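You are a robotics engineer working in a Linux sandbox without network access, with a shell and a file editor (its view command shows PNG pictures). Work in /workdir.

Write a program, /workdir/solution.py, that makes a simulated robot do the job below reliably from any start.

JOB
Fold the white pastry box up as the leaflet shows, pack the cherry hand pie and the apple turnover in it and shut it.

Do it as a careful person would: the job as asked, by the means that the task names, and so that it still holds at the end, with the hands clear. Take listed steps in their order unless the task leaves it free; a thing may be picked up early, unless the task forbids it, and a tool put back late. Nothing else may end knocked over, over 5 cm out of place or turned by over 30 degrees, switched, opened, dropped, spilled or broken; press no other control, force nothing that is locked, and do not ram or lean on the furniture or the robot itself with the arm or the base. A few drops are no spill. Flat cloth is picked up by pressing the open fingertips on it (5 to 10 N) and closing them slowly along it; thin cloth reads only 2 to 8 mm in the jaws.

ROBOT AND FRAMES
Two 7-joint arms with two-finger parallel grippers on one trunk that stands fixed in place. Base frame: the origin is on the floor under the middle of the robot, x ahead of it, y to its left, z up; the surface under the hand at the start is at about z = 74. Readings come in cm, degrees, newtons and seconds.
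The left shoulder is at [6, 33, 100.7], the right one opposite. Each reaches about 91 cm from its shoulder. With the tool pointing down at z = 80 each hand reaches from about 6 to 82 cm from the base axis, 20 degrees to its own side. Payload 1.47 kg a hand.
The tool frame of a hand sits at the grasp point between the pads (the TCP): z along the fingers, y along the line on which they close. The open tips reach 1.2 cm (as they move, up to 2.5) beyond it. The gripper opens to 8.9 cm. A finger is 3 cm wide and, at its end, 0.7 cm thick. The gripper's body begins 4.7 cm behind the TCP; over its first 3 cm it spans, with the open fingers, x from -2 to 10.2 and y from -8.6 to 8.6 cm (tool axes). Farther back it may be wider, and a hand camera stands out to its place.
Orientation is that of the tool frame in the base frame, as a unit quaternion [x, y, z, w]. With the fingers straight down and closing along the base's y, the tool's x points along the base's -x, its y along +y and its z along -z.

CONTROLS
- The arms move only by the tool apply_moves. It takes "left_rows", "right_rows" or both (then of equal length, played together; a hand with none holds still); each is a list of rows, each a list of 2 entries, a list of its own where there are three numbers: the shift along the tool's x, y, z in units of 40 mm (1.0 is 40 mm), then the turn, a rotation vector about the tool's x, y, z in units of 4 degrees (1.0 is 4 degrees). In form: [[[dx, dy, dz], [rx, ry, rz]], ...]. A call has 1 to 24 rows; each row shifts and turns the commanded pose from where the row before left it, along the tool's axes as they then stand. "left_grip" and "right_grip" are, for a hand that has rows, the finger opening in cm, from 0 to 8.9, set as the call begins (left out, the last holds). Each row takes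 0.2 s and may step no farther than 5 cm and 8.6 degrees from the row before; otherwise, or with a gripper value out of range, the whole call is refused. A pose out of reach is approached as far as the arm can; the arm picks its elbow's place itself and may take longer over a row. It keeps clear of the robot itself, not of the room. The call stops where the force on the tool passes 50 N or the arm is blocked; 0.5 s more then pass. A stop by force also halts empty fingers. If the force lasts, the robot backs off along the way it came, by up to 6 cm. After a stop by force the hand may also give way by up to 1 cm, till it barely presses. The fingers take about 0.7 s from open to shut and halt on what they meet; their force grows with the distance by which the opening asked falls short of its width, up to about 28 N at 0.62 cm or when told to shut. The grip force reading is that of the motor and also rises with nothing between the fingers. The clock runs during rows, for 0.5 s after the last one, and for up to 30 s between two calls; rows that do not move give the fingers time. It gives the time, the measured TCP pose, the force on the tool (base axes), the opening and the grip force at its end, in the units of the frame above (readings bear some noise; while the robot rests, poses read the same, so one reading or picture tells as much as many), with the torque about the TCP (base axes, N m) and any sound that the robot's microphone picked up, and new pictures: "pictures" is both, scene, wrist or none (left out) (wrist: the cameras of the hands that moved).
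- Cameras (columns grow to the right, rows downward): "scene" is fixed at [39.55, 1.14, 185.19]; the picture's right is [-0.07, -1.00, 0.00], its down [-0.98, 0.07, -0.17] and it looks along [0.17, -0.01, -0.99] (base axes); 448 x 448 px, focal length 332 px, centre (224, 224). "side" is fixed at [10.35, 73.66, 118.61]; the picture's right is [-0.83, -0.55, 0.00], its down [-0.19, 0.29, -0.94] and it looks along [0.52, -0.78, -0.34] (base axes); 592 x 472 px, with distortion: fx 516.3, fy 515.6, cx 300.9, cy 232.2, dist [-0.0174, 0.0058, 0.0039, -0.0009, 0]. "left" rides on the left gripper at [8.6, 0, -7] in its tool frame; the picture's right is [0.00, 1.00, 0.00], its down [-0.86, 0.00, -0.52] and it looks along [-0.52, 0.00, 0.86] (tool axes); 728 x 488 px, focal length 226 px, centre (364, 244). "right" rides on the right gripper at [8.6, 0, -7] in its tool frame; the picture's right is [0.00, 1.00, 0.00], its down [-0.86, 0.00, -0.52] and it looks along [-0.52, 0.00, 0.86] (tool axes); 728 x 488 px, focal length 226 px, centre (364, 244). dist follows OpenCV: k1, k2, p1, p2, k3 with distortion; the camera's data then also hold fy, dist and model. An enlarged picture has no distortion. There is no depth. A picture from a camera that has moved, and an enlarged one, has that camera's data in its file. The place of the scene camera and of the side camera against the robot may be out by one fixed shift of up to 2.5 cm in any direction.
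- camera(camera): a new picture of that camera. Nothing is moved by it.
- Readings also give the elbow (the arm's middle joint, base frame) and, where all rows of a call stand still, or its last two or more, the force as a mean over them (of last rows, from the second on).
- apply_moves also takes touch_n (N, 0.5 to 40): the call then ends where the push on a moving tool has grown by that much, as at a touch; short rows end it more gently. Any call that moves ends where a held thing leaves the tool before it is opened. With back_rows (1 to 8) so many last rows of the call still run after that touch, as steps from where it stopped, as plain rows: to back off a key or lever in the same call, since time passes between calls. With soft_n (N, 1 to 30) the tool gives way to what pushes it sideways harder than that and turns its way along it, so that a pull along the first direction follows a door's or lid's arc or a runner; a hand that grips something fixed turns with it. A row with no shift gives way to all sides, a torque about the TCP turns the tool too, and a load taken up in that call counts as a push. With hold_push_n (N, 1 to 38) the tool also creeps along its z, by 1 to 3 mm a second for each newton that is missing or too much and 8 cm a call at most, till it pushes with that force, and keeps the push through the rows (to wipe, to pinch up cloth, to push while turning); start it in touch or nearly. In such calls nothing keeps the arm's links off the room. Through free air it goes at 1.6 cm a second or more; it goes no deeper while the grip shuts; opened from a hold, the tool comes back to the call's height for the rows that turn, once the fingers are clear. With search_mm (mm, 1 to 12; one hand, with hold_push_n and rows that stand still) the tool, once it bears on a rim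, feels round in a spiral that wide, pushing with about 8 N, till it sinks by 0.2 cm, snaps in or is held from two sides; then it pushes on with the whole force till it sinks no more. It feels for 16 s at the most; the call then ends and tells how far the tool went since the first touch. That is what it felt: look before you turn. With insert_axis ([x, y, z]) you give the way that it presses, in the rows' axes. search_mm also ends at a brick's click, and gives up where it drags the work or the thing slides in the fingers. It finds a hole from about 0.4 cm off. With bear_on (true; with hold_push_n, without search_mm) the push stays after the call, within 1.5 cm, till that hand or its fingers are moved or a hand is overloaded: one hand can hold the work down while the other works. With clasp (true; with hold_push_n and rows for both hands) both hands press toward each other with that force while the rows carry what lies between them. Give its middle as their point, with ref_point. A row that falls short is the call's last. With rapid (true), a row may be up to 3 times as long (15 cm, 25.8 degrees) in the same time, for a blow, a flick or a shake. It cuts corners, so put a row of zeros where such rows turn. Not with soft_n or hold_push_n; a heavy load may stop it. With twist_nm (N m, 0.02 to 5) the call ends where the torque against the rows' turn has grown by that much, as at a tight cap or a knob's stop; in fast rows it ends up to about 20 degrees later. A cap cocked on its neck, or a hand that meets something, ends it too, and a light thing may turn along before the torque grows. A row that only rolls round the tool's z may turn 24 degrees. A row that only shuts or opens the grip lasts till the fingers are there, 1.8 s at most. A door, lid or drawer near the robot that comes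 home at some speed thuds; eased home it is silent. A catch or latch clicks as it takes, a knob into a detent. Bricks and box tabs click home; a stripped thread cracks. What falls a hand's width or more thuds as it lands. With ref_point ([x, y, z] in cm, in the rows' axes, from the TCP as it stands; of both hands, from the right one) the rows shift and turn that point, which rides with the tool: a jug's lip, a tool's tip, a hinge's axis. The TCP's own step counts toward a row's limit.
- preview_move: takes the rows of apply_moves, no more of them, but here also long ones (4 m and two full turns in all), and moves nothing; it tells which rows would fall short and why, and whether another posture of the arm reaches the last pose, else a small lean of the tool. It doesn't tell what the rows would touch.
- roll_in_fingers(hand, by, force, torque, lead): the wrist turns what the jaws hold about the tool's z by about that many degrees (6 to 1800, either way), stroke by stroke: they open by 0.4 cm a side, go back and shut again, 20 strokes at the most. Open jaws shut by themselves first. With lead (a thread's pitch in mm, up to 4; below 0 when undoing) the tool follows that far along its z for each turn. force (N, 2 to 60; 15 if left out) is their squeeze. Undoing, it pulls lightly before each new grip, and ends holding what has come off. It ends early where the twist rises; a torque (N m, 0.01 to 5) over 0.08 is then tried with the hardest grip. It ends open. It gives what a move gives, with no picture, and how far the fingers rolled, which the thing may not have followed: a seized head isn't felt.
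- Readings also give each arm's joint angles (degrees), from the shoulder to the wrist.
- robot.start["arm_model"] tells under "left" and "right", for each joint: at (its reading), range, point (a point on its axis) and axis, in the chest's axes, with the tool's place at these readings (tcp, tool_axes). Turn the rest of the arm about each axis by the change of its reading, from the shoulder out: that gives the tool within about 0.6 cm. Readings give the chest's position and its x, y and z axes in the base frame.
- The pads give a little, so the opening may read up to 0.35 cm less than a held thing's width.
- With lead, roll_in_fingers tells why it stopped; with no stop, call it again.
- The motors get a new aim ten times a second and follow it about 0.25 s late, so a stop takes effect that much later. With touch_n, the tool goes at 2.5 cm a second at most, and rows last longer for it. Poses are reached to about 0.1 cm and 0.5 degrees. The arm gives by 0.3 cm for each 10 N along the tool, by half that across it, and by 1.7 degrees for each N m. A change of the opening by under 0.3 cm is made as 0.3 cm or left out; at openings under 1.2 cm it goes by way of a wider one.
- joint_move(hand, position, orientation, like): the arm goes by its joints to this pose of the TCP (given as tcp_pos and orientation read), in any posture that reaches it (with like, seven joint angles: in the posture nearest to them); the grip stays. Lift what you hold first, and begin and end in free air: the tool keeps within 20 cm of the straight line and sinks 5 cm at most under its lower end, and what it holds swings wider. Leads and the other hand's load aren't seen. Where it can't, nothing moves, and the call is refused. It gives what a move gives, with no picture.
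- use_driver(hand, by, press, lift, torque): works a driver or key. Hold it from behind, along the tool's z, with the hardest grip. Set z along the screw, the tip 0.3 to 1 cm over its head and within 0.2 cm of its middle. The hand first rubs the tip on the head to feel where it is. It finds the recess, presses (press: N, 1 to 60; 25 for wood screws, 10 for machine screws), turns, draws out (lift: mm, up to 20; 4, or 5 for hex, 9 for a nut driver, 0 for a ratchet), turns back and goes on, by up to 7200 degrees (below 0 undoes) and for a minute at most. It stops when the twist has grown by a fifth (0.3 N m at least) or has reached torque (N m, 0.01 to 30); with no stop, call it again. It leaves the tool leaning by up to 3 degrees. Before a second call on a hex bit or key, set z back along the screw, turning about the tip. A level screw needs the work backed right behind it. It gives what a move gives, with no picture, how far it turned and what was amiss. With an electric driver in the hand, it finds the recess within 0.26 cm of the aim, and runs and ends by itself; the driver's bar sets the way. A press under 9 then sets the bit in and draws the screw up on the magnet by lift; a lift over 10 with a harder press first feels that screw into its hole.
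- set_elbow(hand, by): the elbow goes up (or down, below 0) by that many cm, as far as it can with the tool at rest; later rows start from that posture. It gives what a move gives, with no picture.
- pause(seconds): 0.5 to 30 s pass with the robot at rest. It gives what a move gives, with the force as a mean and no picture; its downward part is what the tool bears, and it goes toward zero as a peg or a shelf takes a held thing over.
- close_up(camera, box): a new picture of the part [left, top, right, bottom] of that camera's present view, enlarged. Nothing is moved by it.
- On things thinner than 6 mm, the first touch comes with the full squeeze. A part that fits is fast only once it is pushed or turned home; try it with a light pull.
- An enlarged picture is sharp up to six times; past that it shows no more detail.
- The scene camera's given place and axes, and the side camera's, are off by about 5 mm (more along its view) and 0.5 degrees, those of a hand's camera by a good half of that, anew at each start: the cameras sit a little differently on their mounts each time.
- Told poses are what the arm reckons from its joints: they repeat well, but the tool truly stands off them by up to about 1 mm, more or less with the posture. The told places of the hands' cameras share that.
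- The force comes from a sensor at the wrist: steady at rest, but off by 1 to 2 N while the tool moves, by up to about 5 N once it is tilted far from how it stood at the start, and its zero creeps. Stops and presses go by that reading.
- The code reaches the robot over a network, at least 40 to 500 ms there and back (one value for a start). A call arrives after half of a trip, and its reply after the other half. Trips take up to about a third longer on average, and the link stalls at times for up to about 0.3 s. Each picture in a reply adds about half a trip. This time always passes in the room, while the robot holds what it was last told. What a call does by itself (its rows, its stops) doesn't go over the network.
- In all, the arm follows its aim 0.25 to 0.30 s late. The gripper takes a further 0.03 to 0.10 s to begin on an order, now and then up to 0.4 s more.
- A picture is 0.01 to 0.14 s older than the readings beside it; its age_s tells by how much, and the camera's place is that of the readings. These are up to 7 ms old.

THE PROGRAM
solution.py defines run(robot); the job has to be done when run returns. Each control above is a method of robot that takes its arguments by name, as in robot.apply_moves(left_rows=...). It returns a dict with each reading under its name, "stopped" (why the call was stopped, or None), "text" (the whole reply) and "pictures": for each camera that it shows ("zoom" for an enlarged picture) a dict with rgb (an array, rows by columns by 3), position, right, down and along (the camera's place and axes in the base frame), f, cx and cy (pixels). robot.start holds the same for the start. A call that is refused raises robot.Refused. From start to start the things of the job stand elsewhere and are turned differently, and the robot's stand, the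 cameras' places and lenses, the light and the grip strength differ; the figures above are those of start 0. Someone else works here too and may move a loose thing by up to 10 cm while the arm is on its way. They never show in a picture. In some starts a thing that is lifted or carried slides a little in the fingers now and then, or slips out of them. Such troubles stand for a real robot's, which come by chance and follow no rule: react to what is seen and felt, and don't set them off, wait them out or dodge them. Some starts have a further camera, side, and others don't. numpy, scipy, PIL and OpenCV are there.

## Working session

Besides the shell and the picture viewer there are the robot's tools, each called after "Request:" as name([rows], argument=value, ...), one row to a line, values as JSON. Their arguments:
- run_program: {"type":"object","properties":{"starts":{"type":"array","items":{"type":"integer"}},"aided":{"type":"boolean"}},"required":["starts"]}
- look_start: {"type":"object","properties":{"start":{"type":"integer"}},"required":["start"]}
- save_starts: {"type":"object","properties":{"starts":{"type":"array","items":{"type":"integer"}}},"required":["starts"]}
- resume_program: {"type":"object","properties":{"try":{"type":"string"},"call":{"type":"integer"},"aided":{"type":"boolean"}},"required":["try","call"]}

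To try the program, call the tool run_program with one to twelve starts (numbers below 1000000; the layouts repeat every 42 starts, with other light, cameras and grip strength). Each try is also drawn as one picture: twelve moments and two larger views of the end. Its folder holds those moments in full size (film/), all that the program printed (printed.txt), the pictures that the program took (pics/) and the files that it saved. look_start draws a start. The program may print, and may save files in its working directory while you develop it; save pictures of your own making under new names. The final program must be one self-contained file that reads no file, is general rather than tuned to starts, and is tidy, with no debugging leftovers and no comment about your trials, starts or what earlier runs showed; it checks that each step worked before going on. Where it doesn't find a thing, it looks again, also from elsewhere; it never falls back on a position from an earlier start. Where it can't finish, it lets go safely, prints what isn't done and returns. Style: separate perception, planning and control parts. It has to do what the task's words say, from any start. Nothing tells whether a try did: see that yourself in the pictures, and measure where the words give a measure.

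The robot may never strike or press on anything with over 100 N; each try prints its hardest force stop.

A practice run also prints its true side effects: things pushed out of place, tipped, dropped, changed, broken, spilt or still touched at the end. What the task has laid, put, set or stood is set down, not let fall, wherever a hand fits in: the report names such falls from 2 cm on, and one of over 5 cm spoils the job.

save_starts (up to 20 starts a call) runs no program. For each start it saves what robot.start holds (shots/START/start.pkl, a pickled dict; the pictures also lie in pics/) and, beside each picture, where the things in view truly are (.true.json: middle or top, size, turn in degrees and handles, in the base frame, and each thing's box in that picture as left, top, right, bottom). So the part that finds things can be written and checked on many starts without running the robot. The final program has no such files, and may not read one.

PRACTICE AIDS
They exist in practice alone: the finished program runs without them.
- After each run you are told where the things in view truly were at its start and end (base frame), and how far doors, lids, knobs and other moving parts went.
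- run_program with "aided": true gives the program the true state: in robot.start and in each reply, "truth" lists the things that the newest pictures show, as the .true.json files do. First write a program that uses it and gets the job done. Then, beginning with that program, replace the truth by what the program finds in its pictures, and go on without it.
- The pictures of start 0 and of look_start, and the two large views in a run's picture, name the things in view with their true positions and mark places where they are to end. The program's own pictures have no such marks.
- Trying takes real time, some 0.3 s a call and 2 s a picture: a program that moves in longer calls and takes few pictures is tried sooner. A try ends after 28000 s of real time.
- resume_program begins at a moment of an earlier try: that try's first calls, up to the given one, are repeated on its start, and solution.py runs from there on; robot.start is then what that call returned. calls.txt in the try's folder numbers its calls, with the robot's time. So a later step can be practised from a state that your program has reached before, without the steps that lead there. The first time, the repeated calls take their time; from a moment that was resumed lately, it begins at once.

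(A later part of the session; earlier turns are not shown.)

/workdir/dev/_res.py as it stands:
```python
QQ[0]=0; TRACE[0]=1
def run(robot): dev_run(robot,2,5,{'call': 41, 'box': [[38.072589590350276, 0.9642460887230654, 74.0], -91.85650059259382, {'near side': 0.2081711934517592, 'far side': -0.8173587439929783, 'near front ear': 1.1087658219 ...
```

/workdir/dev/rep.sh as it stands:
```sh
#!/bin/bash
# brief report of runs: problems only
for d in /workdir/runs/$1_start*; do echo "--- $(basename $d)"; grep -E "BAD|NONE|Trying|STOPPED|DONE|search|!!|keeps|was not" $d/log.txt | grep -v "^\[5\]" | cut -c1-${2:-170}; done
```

Request:
run_program(starts=[1,10,18,19], aided=true)

```text
start 1: the program ran to its end; ended at 991 s after 496 calls; force stops 0; side effects: none; picture: runs/052_start1/film.png
truly, at the start (base frame, cm): white pastry box middle [65.2, -17.5, 74.1], turned 24.0 degrees; cherry hand pie middle [74.0, 20.2, 75.0], turned 173.0 degrees; white pastry box inside top [65.2, -17.4, 74.2], turned 24.0 degrees; apple turnover middle [85.3, -36.7, 75.0], turned -117.0 degrees; white pastry box left front ear middle [59.3, -33.0, 74.1], turned to -0.0 degrees (shut 90.0, open 0.0); white pastry box left side middle [54.5, -22.4, 74.1], turned to 0.0 degrees (shut 90.0, open 0.0); white pastry box left back ear middle [49.7, -11.8, 74.1], turned to 0.0 degrees (shut 90.0, open 0.0); white pastry box front wall middle [70.0, -28.2, 74.1], turned to -0.0 degrees (shut 90.0, open 0.0); white pastry box wall top middle [71.3, -30.9, 74.1], turned to -0.0 degrees (shut 90.0, open 0.0); white pastry box inner wall middle [72.5, -33.5, 74.1], turned to -0.0 degrees (shut 90.0, open 0.0); white pastry box back wall middle [60.4, -6.9,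 74.1], turned to -0.0 degrees (shut 90.0, open 0.0); white pastry box left lid wing middle [45.6, -0.8, 74.1], turned to 0.0 degrees (shut 90.0, open 0.0)
truly, at the end (base frame, cm): white pastry box middle [52.1, 44.2, 74.1], turned 13.0 degrees; cherry hand pie middle [69.8, 19.6, 75.0], turned 162.0 degrees; white pastry box inside top [52.0, 44.3, 74.2], turned 13.0 degrees; apple turnover middle [85.3, -36.7, 75.0], turned -117.0 degrees; white pastry box lid flap middle [47.2, 64.4, 94.0], turned to 57.5 degrees (shut 90.0, open 0.0); white pastry box left lid wing middle [40.0, 57.8, 85.9], turned to 94.0 degrees (shut 90.0, open 0.0); white pastry box lid middle [48.0, 61.4, 84.5], turned to 28.7 degrees (shut 90.0, open 0.0); white pastry box right lid wing middle [56.8, 61.8, 85.9], turned to 92.0 degrees (shut 90.0, open 0.0); white pastry box left back ear middle [44.0, 51.2, 76.8], turned to 90.3 degrees (shut 90.0, open 0.0); white pastry box back wall middle [49.4, 55.1, 75.5], turned to 32.3 degrees (shut 90.0, open 0.0); white pastry box left side middle [43.2, 42.1, 76.8], turned to 89.3 degrees (shut 90.0, open 0.0); white pastry box right back ear middle [56.1, 54.1, 76.8], turned to 89.6 degrees (shut 90.0, open 0.0); white pastry box wall top middle [54.1, 35.7, 79.5], turned to 83.7 degrees (shut 90.0, open 0.0); white pastry box right side middle [60.9, 46.3, 76.8], turned to 89.1 degrees (shut 90.0, open 0.0); white pastry box left front ear middle [48.0, 34.3, 76.8], turned to 89.6 degrees (shut 90.0, open 0.0); white pastry box inner wall middle [54.0, 36.0, 76.9], turned to 95.5 degrees (shut 90.0, open 0.0)
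truly, parts that move: white pastry box left front ear turns from 90 (shut) to 0 (open) degrees: -0 at the start, -77.1 to 144.8 on the way, 89.6 at the end; white pastry box left side turns from 90 (shut) to 0 (open) degrees: 0 at the start, 0 to 164 on the way, 89.3 at the end; white pastry box left back ear turns from 90 (shut) to 0 (open) degrees: 0 at the start, -80.8 to 165.5 on the way, 90.3 at the end; white pastry box front wall turns from 90 (shut) to 0 (open) degrees: -0 at the start, -0 to 90.5 on the way, 89.5 at the end; white pastry box wall top turns from 90 (shut) to 0 (open) degrees: -0 at the start, -0.7 to 88.2 on the way, 83.7 at the end; white pastry box inner wall turns from 90 (shut) to 0 (open) degrees: -0 at the start, -0.8 to 130.3 on the way, 95.5 at the end; white pastry box back wall turns from 90 (shut) to 0 (open) degrees: -0 at the start, -0 to 90.5 on the way, 32.3 at the end; white pastry box left lid wing turns from 90 (shut) to 0 (open) degrees: 0 at the start, 0 to 171 on the way, 94 at the end
e arm is stretched; short by 1.0 cm and 0.0 degrees)
@393   !! 393 right hand out of reach, : row 5 (row 5: the arm is stretched; short by 2.0 cm and 0.0 degrees)
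@393 Trying again, as the right hand did not get where it was sent.
@397   !! 397 right hand out of reach, : row 1 (row 1: the arm is stretched; short by 1.0 cm and 0.0 degrees)
@403   !! 403 right hand out of reach, : row 4 (row 4: the arm is stretched; short by 0.9 cm and 0.0 degrees)
@403 Trying again, as the right hand did not get where it was sent.
@407   !! 407 right hand out of reach, : row 1 (row 1: the arm is stretched; short by 1.2 cm and 0.0 degrees)
@413   !! 413 right hand out of reach, : row 4 (row 4: the arm is stretched; short by 0.8 cm and 0.0 degrees)
@413 Trying again, as the right hand did not get where it was sent.
@417   !! 417 right hand out of reach, : row 1 (row 1: the arm is stretched; short by 0.8 cm and 0.0 degrees)
@421 Trying again, as the box does not slide.
@437   !! 437 right hand out of reach, : row 4 (row 4: the arm is stretched; short by 0.6 cm and 0.0 degrees)
@437 Trying again, as the right hand did not get where it was sent.
@441   !! 441 right hand out of reach, : row 1 (row 1: the arm is stretched; short by 1.1 cm and 0.0 degrees)
@447   !! 447 right hand out of reach, : row 4 (row 4: the arm is stretched; short by 1.0 cm and 0.0 degrees)
@447 Trying again, as the right hand did not get where it was sent.
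@451   !! 451 right hand out of reach, : row 1 (row 1: the arm is stretched; short by 0.8 cm and 0.0 degrees)
@457   !! 457 right hand out of reach, : row 4 (row 4: the arm is stretched; short by 0.9 cm and 0.0 degrees)
@457 Trying again, as the right hand did not get where it was sent.
@461   !! 461 right hand out of reach, : row 1 (row 1: the arm is stretched; short by 0.9 cm and 0.0 degrees)
@467   !! 467 right hand out of reach, : row 4 (row 4: the arm is stretched; short by 0.6 cm and 0.0 degrees)
@467 Trying again, as the right hand did not get where it was sent.
@471   !! 471 right hand out of reach, : row 1 (row 1: the arm is stretched; short by 1.3 cm and 0.0 degrees)
@477   !! 477 right hand out of reach, : row 4 (row 4: the arm is stretched; short by 0.8 cm and 0.0 degrees)
@477 Trying again, as the right hand did not get where it was sent.
@481   !! 481 right hand out of reach, : row 1 (row 1: the arm is stretched; short by 0.8 cm and 0.0 degrees)
@485 Trying again, as the box does not slide.
@496 STOPPED the cherry hand pie is not in the box

start 10: the program ran to its end; ended at 951 s after 440 calls; force stops 0; side effects: none; picture: runs/052_start10/film.png
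truly, at the start (base frame, cm): white pastry box middle [50.2, 2.2, 74.1], turned 34.0 degrees; cherry hand pie middle [60.7, 31.5, 75.0], turned 36.0 degrees; white pastry box inside top [50.2, 2.3, 74.2], turned 34.0 degrees; apple turnover middle [77.6, -24.8, 75.0], turned -15.0 degrees; white pastry box lid middle [37.5, 21.3, 74.1], turned to -0.0 degrees (shut 90.0, open 0.0); white pastry box right lid wing middle [46.3, 27.7, 74.1], turned to 0.0 degrees (shut 90.0, open 0.0); white pastry box back wall middle [43.8, 11.9, 74.1], turned to -0.0 degrees (shut 90.0, open 0.0); white pastry box lid flap middle [31.5, 30.4, 74.1], turned to 0.0 degrees (shut 90.0, open 0.0); white pastry box right back ear middle [53.6, 18.4, 74.1], turned to 0.0 degrees (shut 90.0, open 0.0); white pastry box left lid wing middle [28.2, 15.6, 74.1], turned to 0.0 degrees (shut 90.0, open 0.0); white pastry box left back ear middle [34.0, 5.3, 74.1], turned to 0.0 degrees (shut 90.0, open 0.0); white pastry box right side middle [60.1, 8.7, 74.1], turned to -0.0 degrees (shut 90.0, open 0.0); white pastry box left side middle [40.4, -4.4, 74.1], turned to 0.0 degrees (shut 90.0, open 0.0)
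truly, at the end (base frame, cm): white pastry box middle [44.2, -6.7, 74.1], turned -1.0 degrees; cherry hand pie middle [47.8, -7.4, 75.2], turned 89.0 degrees; white pastry box inside top [44.2, -6.6, 74.2], turned -1.0 degrees; apple turnover middle [40.6, -7.7, 75.2], turned -89.0 degrees; white pastry box wall top middle [44.1, -15.5, 79.5], turned to 85.8 degrees (shut 90.0, open 0.0); white pastry box back wall middle [44.3, 2.3, 76.8], turned to 87.9 degrees (shut 90.0, open 0.0); white pastry box front wall middle [44.1, -15.7, 76.8], turned to 89.5 degrees (shut 90.0, open 0.0); white pastry box inner wall middle [44.1, -15.2, 76.9], turned to 93.4 degrees (shut 90.0, open 0.0); white pastry box left back ear middle [38.1, 2.1, 76.7], turned to 90.0 degrees (shut 90.0, open 0.0); white pastry box lid flap middle [44.1, -14.8, 76.9], turned to 86.6 degrees (shut 90.0, open 0.0); white pastry box left front ear middle [38.0, -15.4, 76.7], turned to 89.6 degrees (shut 90.0, open 0.0); white pastry box right back ear middle [50.5, 2.0, 76.8], turned to 89.5 degrees (shut 90.0, open 0.0); white pastry box right front ear middle [50.3, -15.5, 76.8], turned to 89.6 degrees (shut 90.0, open 0.0); white pastry box lid middle [44.2, -6.2, 79.3], turned to 93.3 degrees (shut 90.0, open 0.0); white pastry box left lid wing middle [35.6, -6.4, 77.2], turned to 95.0 degrees (shut 90.0, open 0.0); white pastry box left side middle [35.1, -6.6, 76.8], turned to 91.3 degrees (shut 90.0, open 0.0)
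truly, parts that move: white pastry box lid turns from 90 (shut) to 0 (open) degrees: -0 at the start, -2.1 to 93.3 on the way, 93.3 at the end; white pastry box right lid wing turns from 90 (shut) to 0 (open) degrees: 0 at the start, 0 to 171.2 on the way, 95.3 at the end; white pastry box back wall turns from 90 (shut) to 0 (open) degrees: -0 at the start, -4.1 to 90.5 on the way, 87.9 at the end; white pastry box lid flap turns from 90 (shut) to 0 (open) degrees: 0 at the start, 0 to 109.2 on the way, 86.6 at the end; white pastry box right back ear turns from 90 (shut) to 0 (open) degrees: 0 at the start, -76.7 to 167.3 on the way, 89.5 at the end; white pastry box left lid wing turns from 90 (shut) to 0 (open) degrees: 0 at the start, 0 to 172 on the way, 95 at the end; white pastry box left back ear turns from 90 (shut) to 0 (open) degrees: 0 at the start, -82 to 165.7 on the way, 90 at the end; white pastry box right side turns from 90 (shut) to 0 (open) degrees: -0 at the start, -0 to 162.9 on the way, 89.4 at the end
@386   !! 386 left hand out of reach, : row 5 (row 5: joint 1 at its end (1 is at the shoulder); short by 3.2 cm and 0.0 degrees)
@386 Trying again, as the left hand did not get where it was sent.
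@390   !! 390 left hand out of reach, : row 1 (row 1: joint 1 at its end (1 is at the shoulder); short by 1.3 cm and 0.0 degrees)
@440 DONE

start 18: the program ran to its end; ended at 936 s after 443 calls; force stops 0; side effects: none; picture: runs/052_start18/film.png
truly, at the start (base frame, cm): white pastry box middle [40.2, 2.7, 74.1], turned 165.0 degrees; cherry hand pie middle [67.1, 34.8, 75.0], turned -65.0 degrees; white pastry box inside top [40.2, 2.6, 74.2], turned 165.0 degrees; apple turnover middle [60.0, -39.1, 75.0], turned -112.0 degrees; white pastry box inner wall middle [44.8, 19.6, 74.1], turned to -0.0 degrees (shut 90.0, open 0.0); white pastry box wall top middle [44.0, 16.8, 74.1], turned to -0.0 degrees (shut 90.0, open 0.0); white pastry box front wall middle [43.3, 13.9, 74.1], turned to -0.0 degrees (shut 90.0, open 0.0); white pastry box left front ear middle [54.6, 10.9, 74.1], turned to -0.0 degrees (shut 90.0, open 0.0); white pastry box right front ear middle [31.9, 17.0, 74.1], turned to -0.0 degrees (shut 90.0, open 0.0); white pastry box left back ear middle [48.6, -11.6, 74.1], turned to 0.0 degrees (shut 90.0, open 0.0); white pastry box left side middle [51.6, -0.4, 74.1], turned to -0.0 degrees (shut 90.0, open 0.0); white pastry box left lid wing middle [44.7, -22.7, 74.1], turned to 0.0 degrees (shut 90.0, open 0.0); white pastry box back wall middle [37.2, -8.6, 74.1], turned to -0.0 degrees (shut 90.0, open 0.0); white pastry box lid middle [34.3, -19.5, 74.1], turned to -0.0 degrees (shut 90.0, open 0.0); white pastry box right side middle [28.8, 5.7, 74.1], turned to -0.0 degrees (shut 90.0, open 0.0); white pastry box lid flap middle [31.4, -30.0, 74.1], turned to 0.0 degrees (shut 90.0, open 0.0)
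truly, at the end (base frame, cm): white pastry box middle [37.6, 10.0, 74.1], turned -179.0 degrees; cherry hand pie middle [34.9, 10.7, 75.2], turned -90.0 degrees; white pastry box inside top [37.7, 9.9, 74.2], turned -179.0 degrees; apple turnover middle [41.4, 11.1, 75.2], turned -89.0 degrees; white pastry box wall top middle [37.5, 18.8, 79.5], turned to 86.4 degrees (shut 90.0, open 0.0); white pastry box back wall middle [37.8, 0.9, 76.8], turned to 87.8 degrees (shut 90.0, open 0.0); white pastry box front wall middle [37.5, 19.0, 76.8], turned to 89.5 degrees (shut 90.0, open 0.0); white pastry box inner wall middle [37.5, 18.5, 76.9], turned to 92.8 degrees (shut 90.0, open 0.0); white pastry box lid flap middle [37.5, 18.1, 77.0], turned to 87.0 degrees (shut 90.0, open 0.0); white pastry box right back ear middle [31.7, 1.2, 76.7], turned to 90.0 degrees (shut 90.0, open 0.0); white pastry box right front ear middle [31.4, 18.6, 76.7], turned to 89.6 degrees (shut 90.0, open 0.0); white pastry box left back ear middle [44.1, 1.4, 76.8], turned to 89.6 degrees (shut 90.0, open 0.0); white pastry box left front ear middle [43.7, 18.9, 76.8], turned to 89.6 degrees (shut 90.0, open 0.0); white pastry box lid middle [37.7, 9.5, 79.4], turned to 92.9 degrees (shut 90.0, open 0.0); white pastry box right lid wing middle [29.1, 9.7, 77.2], turned to 94.7 degrees (shut 90.0, open 0.0); white pastry box right side middle [28.6, 9.8, 76.8], turned to 91.3 degrees (shut 90.0, open 0.0)
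truly, parts that move: white pastry box inner wall turns from 90 (shut) to 0 (open) degrees: -0 at the start, -2.4 to 136.6 on the way, 92.8 at the end; white pastry box wall top turns from 90 (shut) to 0 (open) degrees: -0 at the start, -1.8 to 89.3 on the way, 86.4 at the end; white pastry box front wall turns from 90 (shut) to 0 (open) degrees: -0 at the start, -0 to 90.6 on the way, 89.5 at the end; white pastry box left front ear turns from 90 (shut) to 0 (open) degrees: -0 at the start, -74.5 to 146.1 on the way, 89.6 at the end; white pastry box right front ear turns from 90 (shut) to 0 (open) degrees: -0 at the start, -79.3 to 148.4 on the way, 89.6 at the end; white pastry box left back ear turns from 90 (shut) to 0 (open) degrees: 0 at the start, -77.8 to 167.2 on the way, 89.6 at the end; white pastry box left side turns from 90 (shut) to 0 (open) degrees: -0 at the start, -0 to 163.2 on the way, 89.4 at the end; white pastry box left lid wing turns from 90 (shut) to 0 (open) degrees: 0 at the start, 0 to 172 on the way, 95.6 at the end
@391   !! 391 right hand out of reach, : row 12 (row 12: joint 1 at its end (1 is at the shoulder); short by 1.6 cm and 0.0 degrees)
@391 The apple turnover was not carried all the way, as the right hand did not get where it was sent.
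@394   !! 394 right hand out of reach, : row 2 (row 2: joint 1 at its end (1 is at the shoulder); short by 1.1 cm and 0.0 degrees)
@394 Trying again, as the right hand did not get where it was sent.
@398   !! 398 right hand out of reach, : row 2 (row 2: joint 1 at its end (1 is at the shoulder); short by 2.0 cm and 0.0 degrees)
@443 DONE

start 19: the program ran to its end; ended at 872 s after 398 calls; force stops 0; side effects: none; picture: runs/052_start19/film.png
truly, at the start (base frame, cm): white pastry box middle [52.8, 3.1, 74.1], turned -157.0 degrees; cherry hand pie middle [60.8, 38.9, 75.0], turned -101.0 degrees; white pastry box inside top [52.8, 3.0, 74.2], turned -157.0 degrees; apple turnover middle [78.0, -39.6, 75.0], turned -16.0 degrees; white pastry box inner wall middle [46.0, 19.3, 74.1], turned to 0.0 degrees (shut 90.0, open 0.0); white pastry box wall top middle [47.1, 16.6, 74.1], turned to 0.0 degrees (shut 90.0, open 0.0); white pastry box front wall middle [48.3, 13.9, 74.1], turned to 0.0 degrees (shut 90.0, open 0.0); white pastry box left front ear middle [59.1, 18.4, 74.1], turned to -0.0 degrees (shut 90.0, open 0.0); white pastry box right front ear middle [37.4, 9.3, 74.1], turned to -0.0 degrees (shut 90.0, open 0.0); white pastry box left side middle [63.7, 7.7, 74.1], turned to -0.0 degrees (shut 90.0, open 0.0); white pastry box right side middle [41.9, -1.4, 74.1], turned to 0.0 degrees (shut 90.0, open 0.0); leaflet middle [80.0, 10.3, 87.3], turned -82.0 degrees
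truly, at the end (base frame, cm): white pastry box middle [44.3, 6.4, 74.1], turned -180.0 degrees; cherry hand pie middle [40.6, 7.0, 75.2], turned -90.0 degrees; white pastry box inside top [44.3, 6.3, 74.2], turned -180.0 degrees; apple turnover middle [47.8, 7.5, 75.2], turned 89.0 degrees; white pastry box wall top middle [44.2, 15.2, 79.5], turned to 85.8 degrees (shut 90.0, open 0.0); white pastry box back wall middle [44.3, -2.7, 76.8], turned to 87.8 degrees (shut 90.0, open 0.0); white pastry box front wall middle [44.2, 15.4, 76.8], turned to 89.5 degrees (shut 90.0, open 0.0); white pastry box inner wall middle [44.2, 14.9, 76.9], turned to 93.4 degrees (shut 90.0, open 0.0); white pastry box lid flap middle [44.2, 14.5, 77.0], turned to 87.0 degrees (shut 90.0, open 0.0); white pastry box right back ear middle [38.1, -2.4, 76.8], turned to 89.5 degrees (shut 90.0, open 0.0); white pastry box right front ear middle [38.0, 15.1, 76.8], turned to 89.6 degrees (shut 90.0, open 0.0); white pastry box left back ear middle [50.6, -2.3, 76.8], turned to 89.5 degrees (shut 90.0, open 0.0); white pastry box left front ear middle [50.4, 15.2, 76.8], turned to 89.6 degrees (shut 90.0, open 0.0); white pastry box lid middle [44.3, 5.8, 79.4], turned to 92.9 degrees (shut 90.0, open 0.0); white pastry box right lid wing middle [35.7, 6.1, 77.2], turned to 93.6 degrees (shut 90.0, open 0.0); white pastry box right side middle [35.1, 6.3, 76.8], turned to 89.4 degrees (shut 90.0, open 0.0)
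truly, parts that move: white pastry box inner wall turns from 90 (shut) to 0 (open) degrees: 0 at the start, -0.6 to 138.5 on the way, 93.4 at the end; white pastry box wall top turns from 90 (shut) to 0 (open) degrees: 0 at the start, -0.3 to 89 on the way, 85.8 at the end; white pastry box front wall turns from 90 (shut) to 0 (open) degrees: 0 at the start, 0 to 90.6 on the way, 89.5 at the end; white pastry box left front ear turns from 90 (shut) to 0 (open) degrees: -0 at the start, -73.8 to 145.7 on the way, 89.6 at the end; white pastry box right front ear turns from 90 (shut) to 0 (open) degrees: -0 at the start, -77 to 147.7 on the way, 89.6 at the end; white pastry box left side turns from 90 (shut) to 0 (open) degrees: -0 at the start, -0 to 162.8 on the way, 89.4 at the end; white pastry box right side turns from 90 (shut) to 0 (open) degrees: 0 at the start, 0 to 164 on the way, 89.4 at the end; white pastry box right lid wing turns from 90 (shut) to 0 (open) degrees: 0 at the start, 0 to 168.9 on the way, 93.6 at the end
@398 DONE
```

```bash
cd /workdir; dev/rep.sh 052
```

```text
--- 052_start1
  !! 201 heard: click, click
The cherry hand pie was not carried all the way, as it slipped out of the fingers.
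  !! 350 left hand out of reach, : row 5 (row 5: the arm is stretched; short by 1.1 cm and 0.0 degrees)
Trying again, as the left hand did not get where it was sent.
[374] 776s lr  | NONE cpu 3.6
[378] search (52.2,31.0,103) NS=90 FS=89 NFE=90 FFE=90 NBE=90 FBE=85 FW=90 WT=86 IW=92 BW=34 LID=27 FL=59 NW=96 FWG=93 | q 0.92 err +0.20 -0.14 +0.2  cpu 6.6
  !! 383 right hand out of reach, : row 7 (row 7: the arm is stretched; short by 3.0 cm and 0.0 degrees)
Trying again, as the right hand did not get where it was sent.
  !! 387 right hand out of reach, : row 1 (row 1: the arm is stretched; short by 1.0 cm and 0.0 degrees)
  !! 393 right hand out of reach, : row 5 (row 5: the arm is stretched; short by 2.0 cm and 0.0 degrees)
Trying again, as the right hand did not get where it was sent.
  !! 397 right hand out of reach, : row 1 (row 1: the arm is stretched; short by 1.0 cm and 0.0 degrees)
  !! 403 right hand out of reach, : row 4 (row 4: the arm is stretched; short by 0.9 cm and 0.0 degrees)
Trying again, as the right hand did not get where it was sent.
  !! 407 right hand out of reach, : row 1 (row 1: the arm is stretched; short by 1.2 cm and 0.0 degrees)
  !! 413 right hand out of reach, : row 4 (row 4: the arm is stretched; short by 0.8 cm and 0.0 degrees)
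Trying again, as the right hand did not get where it was sent.
  !! 417 right hand out of reach, : row 1 (row 1: the arm is stretched; short by 0.8 cm and 0.0 degrees)
Trying again, as the box does not slide.
[428] 875s lr (52.1,44.2,103)  | q 0.89 err +0.01 +0.02 +0.3 BAD NW=89/94 cpu 3.4
  !! 437 right hand out of reach, : row 4 (row 4: the arm is stretched; short by 0.6 cm and 0.0 degrees)
Trying again, as the right hand did not get where it was sent.
  !! 441 right hand out of reach, : row 1 (row 1: the arm is stretched; short by 1.1 cm and 0.0 degrees)
  !! 447 right hand out of reach, : row 4 (row 4: the arm is stretched; short by 1.0 cm and 0.0 degrees)
Trying again, as the right hand did not get where it was sent.
  !! 451 right hand out of reach, : row 1 (row 1: the arm is stretched; short by 0.8 cm and 0.0 degrees)
  !! 457 right hand out of reach, : row 4 (row 4: the arm is stretched; short by 0.9 cm and 0.0 degrees)
Trying again, as the right hand did not get where it was sent.
  !! 461 right hand out of reach, : row 1 (row 1: the arm is stretched; short by 0.9 cm and 0.0 degrees)
  !! 467 right hand out of reach, : row 4 (row 4: the arm is stretched; short by 0.6 cm and 0.0 degrees)
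Trying again, as the right hand did not get where it was sent.
  !! 471 right hand out of reach, : row 1 (row 1: the arm is stretched; short by 1.3 cm and 0.0 degrees)
[475] 952s lr (52.1,44.2,103)  | q 0.90 err +0.02 -0.00 +0.3 BAD NW=89/94 cpu 3.3
  !! 477 right hand out of reach, : row 4 (row 4: the arm is stretched; short by 0.8 cm and 0.0 degrees)
Trying again, as the right hand did not get where it was sent.
  !! 481 right hand out of reach, : row 1 (row 1: the arm is stretched; short by 0.8 cm and 0.0 degrees)
[485] 968s lr (52.1,44.2,103) BW=31 LID=30 | q 0.90 err -0.02 -0.02 +0.2 BAD NW=89/94 cpu 3.2
Trying again, as the box does not slide.
STOPPED the cherry hand pie is not in the box
--- 052_start10
[183] 396s lr (45.5,-4.0,80) WT=-12 IW=53 | q 0.97 err +0.06 -0.12 +0.2 BAD WT=-12/1 IW=53/40 cpu 1.2
[189] 408s r (45.7,-4.3,80)  | q 0.93 err +0.07 -0.22 +0.2 BAD WT=-11/1 IW=53/40 cpu 0.1
[199] 430s r (45.8,-4.3,80) NS=93 FS=90 NFE=89 FFE=87 | q 0.95 err -0.01 -0.12 +0.3 BAD WT=-11/1 IW=54/40 cpu 0.8
  !! 223 heard: click, click
[230] 493s lr (45.9,-4.8,81) FFE=90 FW=90 WT=88 IW=68 | q 0.98 err +0.03 -0.13 -0.2 BAD IW=68/89 cpu 1.1
  !! 386 left hand out of reach, : row 5 (row 5: joint 1 at its end (1 is at the shoulder); short by 3.2 cm and 0.0 degrees)
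Trying again, as the left hand did not get where it was sent.
  !! 390 left hand out of reach, : row 1 (row 1: joint 1 at its end (1 is at the shoulder); short by 1.3 cm and 0.0 degrees)
DONE
--- 052_start18
[194] 392s lr (38.2,1.3,-87) WT=-14 IW=51 | q 0.96 err -0.03 -0.06 -0.2 BAD WT=-14/1 IW=51/38 cpu 1.0
[200] 404s l (38.3,1.4,-87) FW=48 | q 0.92 err -0.14 +0.11 -0.4 BAD FW=48/40 WT=-14/1 IW=50/38 cpu 0.1
[210] 423s l (38.2,1.4,-87) NS=93 FS=90 NFE=90 FFE=86 FW=43 | q 0.96 err -0.08 +0.08 -0.1 BAD WT=-16/1 cpu 0.7
  !! 232 heard: click, click
[240] 480s lr (38.2,1.8,-89) FFE=90 FW=91 WT=82 IW=72 | q 0.95 err -0.00 -0.07 +0.4 BAD IW=72/90 cpu 1.0
  !! 391 right hand out of reach, : row 12 (row 12: joint 1 at its end (1 is at the shoulder); short by 1.6 cm and 0.0 degrees)
The apple turnover was not carried all the way, as the right hand did not get where it was sent.
  !! 394 right hand out of reach, : row 2 (row 2: joint 1 at its end (1 is at the shoulder); short by 1.1 cm and 0.0 degrees)
Trying again, as the right hand did not get where it was sent.
  !! 398 right hand out of reach, : row 2 (row 2: joint 1 at its end (1 is at the shoulder); short by 2.0 cm and 0.0 degrees)
[405] pastries c [34.4 10.7] -90 err 0.5 +0 a [53.3  9.2] 97 err 0.4 -180 BAD
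[407] pastries c [34.6 10.6] -90 err 0.3 +0 a [53.1  9.2] 97 err 0.4 -180 BAD
[419] pastries c [34.7 10.6] -90 err 0.2 +0 a [41.4 10.6] 92 err 0.4 -179 BAD
DONE
--- 052_start19
  !! 204 heard: click, click
[212] 449s lr (44.1,4.0,-87) NFE=90 FFE=90 FW=90 WT=93 IW=62 | q 0.98 err -0.10 -0.06 -0.4 BAD IW=62/90 cpu 1.0
DONE
```

```bash
cd /workdir; ls; wc -l src/*.py; ls dev; ls tries 2>/dev/null | tail -8; cat dev/mk.sh dev/rep.sh dev/res.py
```

```text
__pycache__
dev
old
pics
runs
shots
solution.py
src
start0
  173 src/a_head.py
  229 src/b_control.py
  369 src/c1_model.py
  106 src/c2_pastry.py
  310 src/d_plan.py
  657 src/e_job.py
 1844 total
_res.py
aided.py
data.py
dbg.py
dry.py
e1.py
e10.py
e11.py
e12.py
e13.py
e14.py
e15.py
e16.py
e17.py
e18.py
e19.py
e2.py
e20.py
e21.py
e22.py
e23.py
e24.py
e25.py
e26.py
e27.py
e3.py
e30.py
e4.py
e5.py
e6.py
e7.py
e8.py
e9.py
h23.py
kin.py
lib0.py
lib1.py
mk.sh
mos.py
offline.py
p1.py
pl.py
rep.sh
res.py
show.py
src_backup_a
t1.py
t2.py
t3.py
t4.py
t5.py
t6.py
t7.py
t8.py
t9.py
top.py
util.py
x1.py
z.py
#!/bin/bash
cd /workdir; cat src/*.py dev/dbg.py "$@" > solution.py; python3 -m py_compile solution.py
#!/bin/bash
# brief report of runs: problems only
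for d in /workdir/runs/$1_start*; do echo "--- $(basename $d)"; grep -E "BAD|NONE|Trying|STOPPED|DONE|search|!!|keeps|was not" $d/log.txt | grep -v "^\[5\]" | cut -c1-${2:-170}; done
#!/usr/bin/env python3
"""dev/res.py TRY STEP [LAST] [eyes]: build a solution.py that resumes at a step"""
import os,sys,pickle,subprocess
t,step=sys.argv[1],int(sys.argv[2]); last=int(sys.argv[3]) if len(sys.argv)>3 else 99
st=pickle.load(open(f'/workdir/runs/{t}/states.pkl','rb'))[step]
def clean(x):
    if isinstance(x,dict): return {k:clean(v) for k,v in x.items()}
    if isinstance(x,(list,tuple)): return [clean(v) for v in x]
    if hasattr(x,'item'): return x.item()
    return x
open('/workdir/dev/_res.py','w').write(f"QQ[0]={int(os.environ.get('QQ',0))}; TRACE[0]={int(os.environ.get('TRACE',0))}\ndef run(robot): dev_run(robot,{step},{last},{clean(st)!r})\n")
subprocess.run(['/workdir/dev/mk.sh','dev/_res.py']); print('resume',t,'call',st['call'])
```

```bash
cd /workdir; cat src/a_head.py src/b_control.py
```

```text
"""Fold the pastry box as the leaflet shows, pack both pastries and shut it.

The file has five parts: geometry, control of the arms, perception, planning
of the finger paths, and the job itself.  Lengths are in cm, angles in degrees.
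"""
import re
from collections import namedtuple

import cv2
import numpy as np
from scipy import ndimage
from scipy.spatial.transform import Rotation


class Trouble(Exception):
    """A step cannot be done or did not work."""


# ======================================================================
# Geometry
# ======================================================================

UP = np.array([0.0, 0.0, 1.0])
AHEAD = np.array([1.0, 0.0, 0.0])
TABLE_HEIGHT = 74.0

# The shut fingers form a blade; its end lies this far beyond the TCP.
TIP = 2.45
BLADE_HALF_WIDTH = 1.5
FINGER_THICKNESS = 0.65

# The blank, in its own frame: u across it, v from the front wall to the lid.
CARD = 0.16
HALF_U, HALF_V = 9.1, 8.97
SIDE_HEIGHT, WALL_HEIGHT = 5.45, 5.4
EAR_V, EAR_LENGTH = 8.71, 5.85
RIM, INNER_HEIGHT = 0.48, 5.3
LID_LENGTH, LID_HALF_U = 17.2, 8.75
WING_HEIGHT, FLAP_HEIGHT = 4.7, 4.6
LID_V = HALF_V + WALL_HEIGHT
FLAP_V = LID_V + LID_LENGTH

NEAR, FAR = -1, 1
FRONT, BACK = -1, 1
SIDE = {NEAR: "near side", FAR: "far side"}
WING = {NEAR: "near wing", FAR: "far wing"}
EAR = {(NEAR, FRONT): "near front ear", (FAR, FRONT): "far front ear",
       (NEAR, BACK): "near back ear", (FAR, BACK): "far back ear"}
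CREASES = [*SIDE.values(), *EAR.values(), "front wall", "rim", "inner wall",
           "back wall", "lid", "flap", *WING.values()]
TRAY = {*SIDE.values(), EAR[NEAR, FRONT], EAR[FAR, FRONT], "front wall", "rim", "inner wall"}

PIE, TURNOVER = "cherry hand pie", "apple turnover"
ARC = np.radians(np.linspace(0.0, 180.0, 13))
OUTLINES = {PIE: np.stack([4.65 * np.cos(ARC), 4.9 * np.sin(ARC) - 2.45], axis=1),
            TURNOVER: np.array([(4.75, -2.0), (0.4, 2.55), (-0.4, 2.55), (-4.75, -2.0), (-4.4, -2.55), (4.4, -2.55)])}


def unit(vector):
    vector = np.asarray(vector, float)
    return vector / np.linalg.norm(vector)


def level(vector):
    return np.array([vector[0], vector[1], 0.0])


def sind(angle):
    return np.sin(np.radians(angle))


def cosd(angle):
    return np.cos(np.radians(angle))


def wrap(angle):
    return (angle + 180.0) % 360.0 - 180.0


def bearing(vector):
    return np.degrees(np.arctan2(vector[1], vector[0]))


def compass(angle):
    return np.array([cosd(angle), sind(angle), 0.0])


def turn(axis, angle):
    return Rotation.from_rotvec(unit(axis) * np.radians(angle)).as_matrix()


def rotvec(first, second):
    """The turn from one orientation to another, in the axes of the first."""
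    return np.degrees(Rotation.from_matrix(first.T @ second).as_rotvec())


def aim(fingers, camera):
    """Tool axes with the fingers along one direction and the camera on the side of another."""
    z = unit(fingers)
    x = unit(np.asarray(camera, float) - z * np.dot(camera, z))
    return np.stack([x, np.cross(z, x), z], axis=1)


def leaning(away, tilt):
    """The way the fingers point when the hand leans off to one side."""
    return -UP * cosd(tilt) - unit(away) * sind(tilt)


def pose_at(point, axes, spot=(0.0, 0.0, TIP)):
    """The tool pose that puts a spot of the tool (tool axes) on a point."""
    return np.asarray(point, float) - axes @ np.asarray(spot, float), axes


def shifted(pose, shift):
    return pose[0] + np.asarray(shift, float), pose[1]


def swung(pose, point, axis, angle):
    """A pose after a turn about a line."""
    rotation = turn(axis, angle)
    return point + rotation @ (pose[0] - point), rotation @ pose[1]


class Box:
    """Where the box lies and how far each crease is folded.

    Its u axis points away from the robot, v to the lid and w up from the table.
    """

    def __init__(self, origin, heading, angles=None):
        self.origin = np.array(origin, float)
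        self.heading = wrap(heading)
        self.angles = dict(angles or dict.fromkeys(CREASES, 0.0))
        self.sense = 1 if self.heading > 0 else -1
        self.v = compass(heading)
        self.u = self.sense * np.cross(self.v, UP)
        self.axes = np.stack([self.u, self.v, UP], axis=1)

    def at(self, u, v, w=0.0):
        return self.origin + self.along(u, v, w)

    def along(self, u, v, w=0.0):
        return self.axes @ np.array([u, v, w], float)

    def rising(self, angle):
        """The direction of a panel that has turned up from v by an angle."""
        return self.along(0.0, cosd(angle), sind(angle))

    def local(self, points):
        return (np.asarray(points, float) - self.origin) @ self.axes

    def folded(self, angles):
        """This box, with some creases at other angles."""
        return Box(self.origin, self.heading, {**self.angles, **angles})

    def towards(self, goal, share=1.0):
        """This box, moved a share of the way to where another lies."""
        return Box(self.origin + share * (goal.origin - self.origin),
                   self.heading + share * wrap(goal.heading - self.heading), self.angles)

    def offset(self, other):
        """How far and by what angle another box lies from this one."""
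        return np.linalg.norm(level(other.origin - self.origin)), abs(wrap(other.heading - self.heading))


class Pastry(namedtuple("Pastry", "name centre direction")):
    """A pastry on the table; its straight side runs along `direction`, with the rest of it to the left."""

    @property
    def outline(self):
        return self.centre + OUTLINES[self.name] @ np.array([self.direction, np.cross(UP, self.direction)])


# ======================================================================
# Control
# ======================================================================

STILL = [[0.0, 0.0, 0.0], [0.0, 0.0, 0.0]]
MAX_ROWS = 24
FAST, STEADY, SLOW = 4.5, 1.3, 0.6
SIDEWAYS_GIVE = 0.06


class Arm:
    """One arm: its readings, and moves given as tool poses in the base frame."""

    def __init__(self, body, name, side):
        self.body, self.name, self.side = body, name, side
        self.shoulder = np.array([6.0, 33.0 * side, 100.7])

    def reading(self, key):
        return self.body.readings[f"{self.name}_{key}"]

    @property
    def pose(self):
        return (np.array(self.reading("tcp_pos"), float),
                Rotation.from_quat(self.reading("orientation")).as_matrix())

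    @property
    def tip(self):
        position, axes = self.pose
        return position + TIP * axes[:, 2]

    @property
    def force(self):
        return np.array(self.reading("ft_force"), float)

    @property
    def gap(self):
        return self.reading("finger_gap")

    @property
    def squeeze(self):
        return self.reading("grasp_force")

    def bulk(self):
        """Balls (centre, radius) that cover the hand and the arm."""
        position, axes = self.pose
        jaw = self.gap / 2
        balls = [((0.0, sign * y, z), radius) for sign in (1, -1)
                 for y, z, radius in ((jaw + 0.2, 1.2, 1.9), (jaw + 0.5, -0.8, 2.1), (jaw + 1.2, -3.0, 2.4),
                                      (2.8 + 0.7 * jaw, -6.0, 3.0))]
        balls += [((x, 0.0, z), radius) for x, z, radius in ((4.5, -8.0, 2.5), (8.6, -8.0, 3.3), (0.0, -8.0, 4.6),
                                                              (0.0, -12.0, 5.0), (0.0, -16.0, 5.2), (0.0, -20.0, 6.0))]
        wrist, elbow = position - 25.0 * axes[:, 2], np.array(self.reading("elbow"), float)
        links = [*np.linspace(wrist, elbow, 8), *np.linspace(elbow, self.shoulder, 6)]
        return [(position + axes @ centre, radius) for centre, radius in balls] + [(point, 8.5) for point in links]

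    def reach(self, point):
        """The level distance of a point from the shoulder."""
        return np.linalg.norm(level(point - self.shoulder))

    def twist(self, position, axes):
        """How far the camera is turned from the way in which the arm reaches out."""
        upright = Rotation.align_vectors([-UP], [axes[:, 2]])[0].as_matrix()
        return wrap(bearing(upright @ axes[:, 0]) - bearing(position - 20.0 * axes[:, 2] - self.shoulder))

    def glide(self, start, goal):
        """A straight way between two poses on which the wrist turns clear of its stop."""
        wrist = self.side * self.reading("joint angles")[6]
        twists = [wrist + wrap(self.twist(*start) - wrist), self.twist(*goal)]
        count = 1 + int(max(np.linalg.norm(goal[0] - start[0]) / 13.0, abs(twists[1] - twists[0]) / 24.0))
        path = []
        for share in np.arange(1, count) / count:
            position = (1 - share) * start[0] + share * goal[0]
            axes = aim((1 - share) * start[1][:, 2] + share * goal[1][:, 2], AHEAD)
            miss = (1 - share) * twists[0] + share * twists[1] - self.twist(position, axes)
            path.append((position, axes @ turn(UP, -miss)))
        return path + [goal]

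    def route(self, goal, height):
        """A way to a pose by way of a safe height."""
        rise, fall = (shifted(pose, max(0.0, height - pose[0][2]) * UP) for pose in (self.pose, goal))
        return [rise, *self.glide(rise, fall), goal]

    @property
    def wrist_bent_back(self):
        return self.reading("joint angles")[5] < 10.0

    @property
    def contorted(self):
        angles = self.reading("joint angles")
        return self.wrist_bent_back or abs(angles[2]) > 70.0 or abs(angles[4]) > 70.0

    def straighten(self, pose):
        """Go to a pose in free air by the joints, so that the elbow ends up and the wrist is not flipped."""
        position, axes = pose
        outward = bearing(position - 20.0 * axes[:, 2] - self.shoulder)
        like = [-self.side * outward, 15.0, 0.0, 100.0, 0.0, 70.0, self.side * self.twist(*pose)]
        try:
            self.body.call("joint_move", hand=self.name, position=position.tolist(),
                           orientation=Rotation.from_matrix(axes).as_quat().tolist(), like=[float(a) for a in like])
        except Trouble as trouble:
            print(f"The {self.name} arm keeps its posture, as {trouble}.")

    def move(self, path, step=FAST, grip=None, **options):
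        """Follow a pose or a list of poses.  Returns whether a touch ended the move."""
        path = [path] if isinstance(path, tuple) else path
        return self.body.move({self: path}, step, {self: grip}, **options)

    def shift(self, shift, step=FAST, **options):
        return self.move(shifted(self.pose, shift), step, **options)

    def travel(self, goal, height, grip=None):
        """Go to a pose through free air; the last bit is slow and straight down."""
        self.move(self.route(shifted(goal, 1.5 * UP), height), grip=grip)
        self.move(goal, SLOW)

    def stay(self, rows=1, grip=None, **options):
        """Stand still for some rows, to work the fingers or to press."""
        if grip is not None:
            options[f"{self.name}_grip"] = grip
        self.body.call("apply_moves", **{f"{self.name}_rows": [STILL] * rows}, **options)

    def close_gently(self, start, steps):
        """Close the jaws in small steps till they bear lightly.  Returns whether they hold something."""
        touched = False
        for gap in start - 0.3 * np.arange(1, steps + 1):
            self.stay(2, grip=float(gap))
            if self.squeeze > 2.2 or touched and self.squeeze > 0.9:
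                return True
            touched = self.squeeze > 0.9
        return touched

    def bear(self, force):
        """Press on what lies just under the fingers and stay pressing, with the sideways push eased off."""
        self.stay(4, hold_push_n=force)
        self.shift(SIDEWAYS_GIVE * level(self.force), settle=2, hold_push_n=force, bear_on=True)


class Body:
    """The robot: its two arms, its cameras and its newest readings."""

    def __init__(self, robot):
        self.robot = robot
        self.readings = dict(robot.start)
        self.clicks = 0
        self.table_corner = None
        self.left, self.right = Arm(self, "left", 1), Arm(self, "right", -1)
        self.arms = (self.left, self.right)

    def call(self, control, **arguments):
        try:
            reply = getattr(self.robot, control)(**arguments)
        except self.robot.Refused as refusal:
            raise Trouble(f"the robot refused a call: {refusal}") from refusal
        self.readings.update(reply)
        self.clicks += sum(line.count("click") for line in reply["text"].splitlines() if line.startswith("heard"))
        return reply

    def picture(self, camera):
        return self.call("camera", camera=camera)["pictures"][camera]

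    def withdraw(self, goals, height):
        """Take some hands, with their fingers shut, to poses high over the work."""
        for arm, goal in goals.items():
            if arm.wrist_bent_back:
                arm.shift(max(0.0, goal[0][2] - arm.pose[0][2]) * UP)
                arm.straighten(goal)
        self.move({arm: arm.route(goal, height) for arm, goal in goals.items()}, grips=dict.fromkeys(goals, 0.0))
        for arm, goal in goals.items():
            if arm.contorted:
                arm.straighten(goal)

    @staticmethod
    def stops_along(paths, step):
        """Poses one row apart that lead each arm through its path, all arms in step."""
        stops, now = [], {arm: arm.pose for arm in paths}
        for index in range(max(len(path) for path in paths.values())):
            goals = {arm: path[min(index, len(path) - 1)] for arm, path in paths.items()}
            legs = {arm: (goals[arm][0] - now[arm][0], rotvec(now[arm][1], goals[arm][1])) for arm in paths}
            parts = int(np.ceil(max(max(np.linalg.norm(shift) / step, np.linalg.norm(spin) / 8.4)
                                    for shift, spin in legs.values()) - 0.01))
            for share in np.arange(1, parts + 1) / max(parts, 1):
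                stops.append({arm: (now[arm][0] + share * shift,
                                    now[arm][1] @ Rotation.from_rotvec(np.radians(share * spin)).as_matrix())
                              for arm, (shift, spin) in legs.items()})
            if parts:
                now = goals
        return stops

    def meets_table(self, pose):
        """Whether the fingers would be in the table, whose near upper corner (x, z) is known once it is felt."""
        edge, top = self.table_corner or (np.inf, 0.0)
        corners = [pose[0] + pose[1] @ (x, 0.0, TIP) for x in (-BLADE_HALF_WIDTH, BLADE_HALF_WIDTH)]
        return any(x > edge - 0.1 and z < top - 0.4 for x, _, z in corners)

    @staticmethod
    def row(start, goal):
        return [(start[1].T @ (goal[0] - start[0]) / 4.0).tolist(), (rotvec(start[1], goal[1]) / 4.0).tolist()]

    def move(self, paths, step=FAST, grips=None, settle=0, loaded=False, **options):
        """Move one arm or both.  Returns whether a touch ended the move.

        A call stops when the fingers lose touch with what they held.  The move then
        goes on, but with a `loaded` hand only if its load is still there.
        """
        stops = [{arm: arm.pose for arm in paths}, *self.stops_along(paths, step)]
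        if "hold_push_n" not in options and any(self.meets_table(pose) for stop in stops[1:] for pose in stop.values()):
            raise Trouble("the fingers would meet the table")
        stops += stops[-1:] * max(settle, 2 - len(stops))
        options.update({f"{arm.name}_grip": gap for arm, gap in (grips or {}).items() if gap is not None})
        for first in range(0, len(stops) - 1, MAX_ROWS):
            part = stops[first:first + MAX_ROWS + 1]
            rows = {f"{arm.name}_rows": [self.row(a[arm], b[arm]) for a, b in zip(part, part[1:])] for arm in paths}
            stopped = self.call("apply_moves", **rows, **options)["stopped"]
            if stopped and "as much as was asked" in stopped:
                return True
            if stopped and "left the tool" in stopped:
                if loaded and not all(arm.squeeze > 1.5 or arm.close_gently(arm.gap, 1) for arm in paths):
                    raise Trouble("it slipped out of the fingers")
                row = re.search(r"row (\d+)", stopped)
                rest = stops[first + (int(row.group(1)) if row else len(part) - 1):]
                return self.move({arm: [stop[arm] for stop in rest] for arm in paths}, step,
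                                 settle=settle, loaded=loaded, **options)
            if stopped:
                raise Trouble(f"a move was stopped: {stopped}")
        for arm, path in paths.items():
            if "hold_push_n" not in options and np.linalg.norm(arm.pose[0] - path[-1][0]) > 2.0:
                raise Trouble(f"the {arm.name} hand did not get where it was sent")
        return False
```

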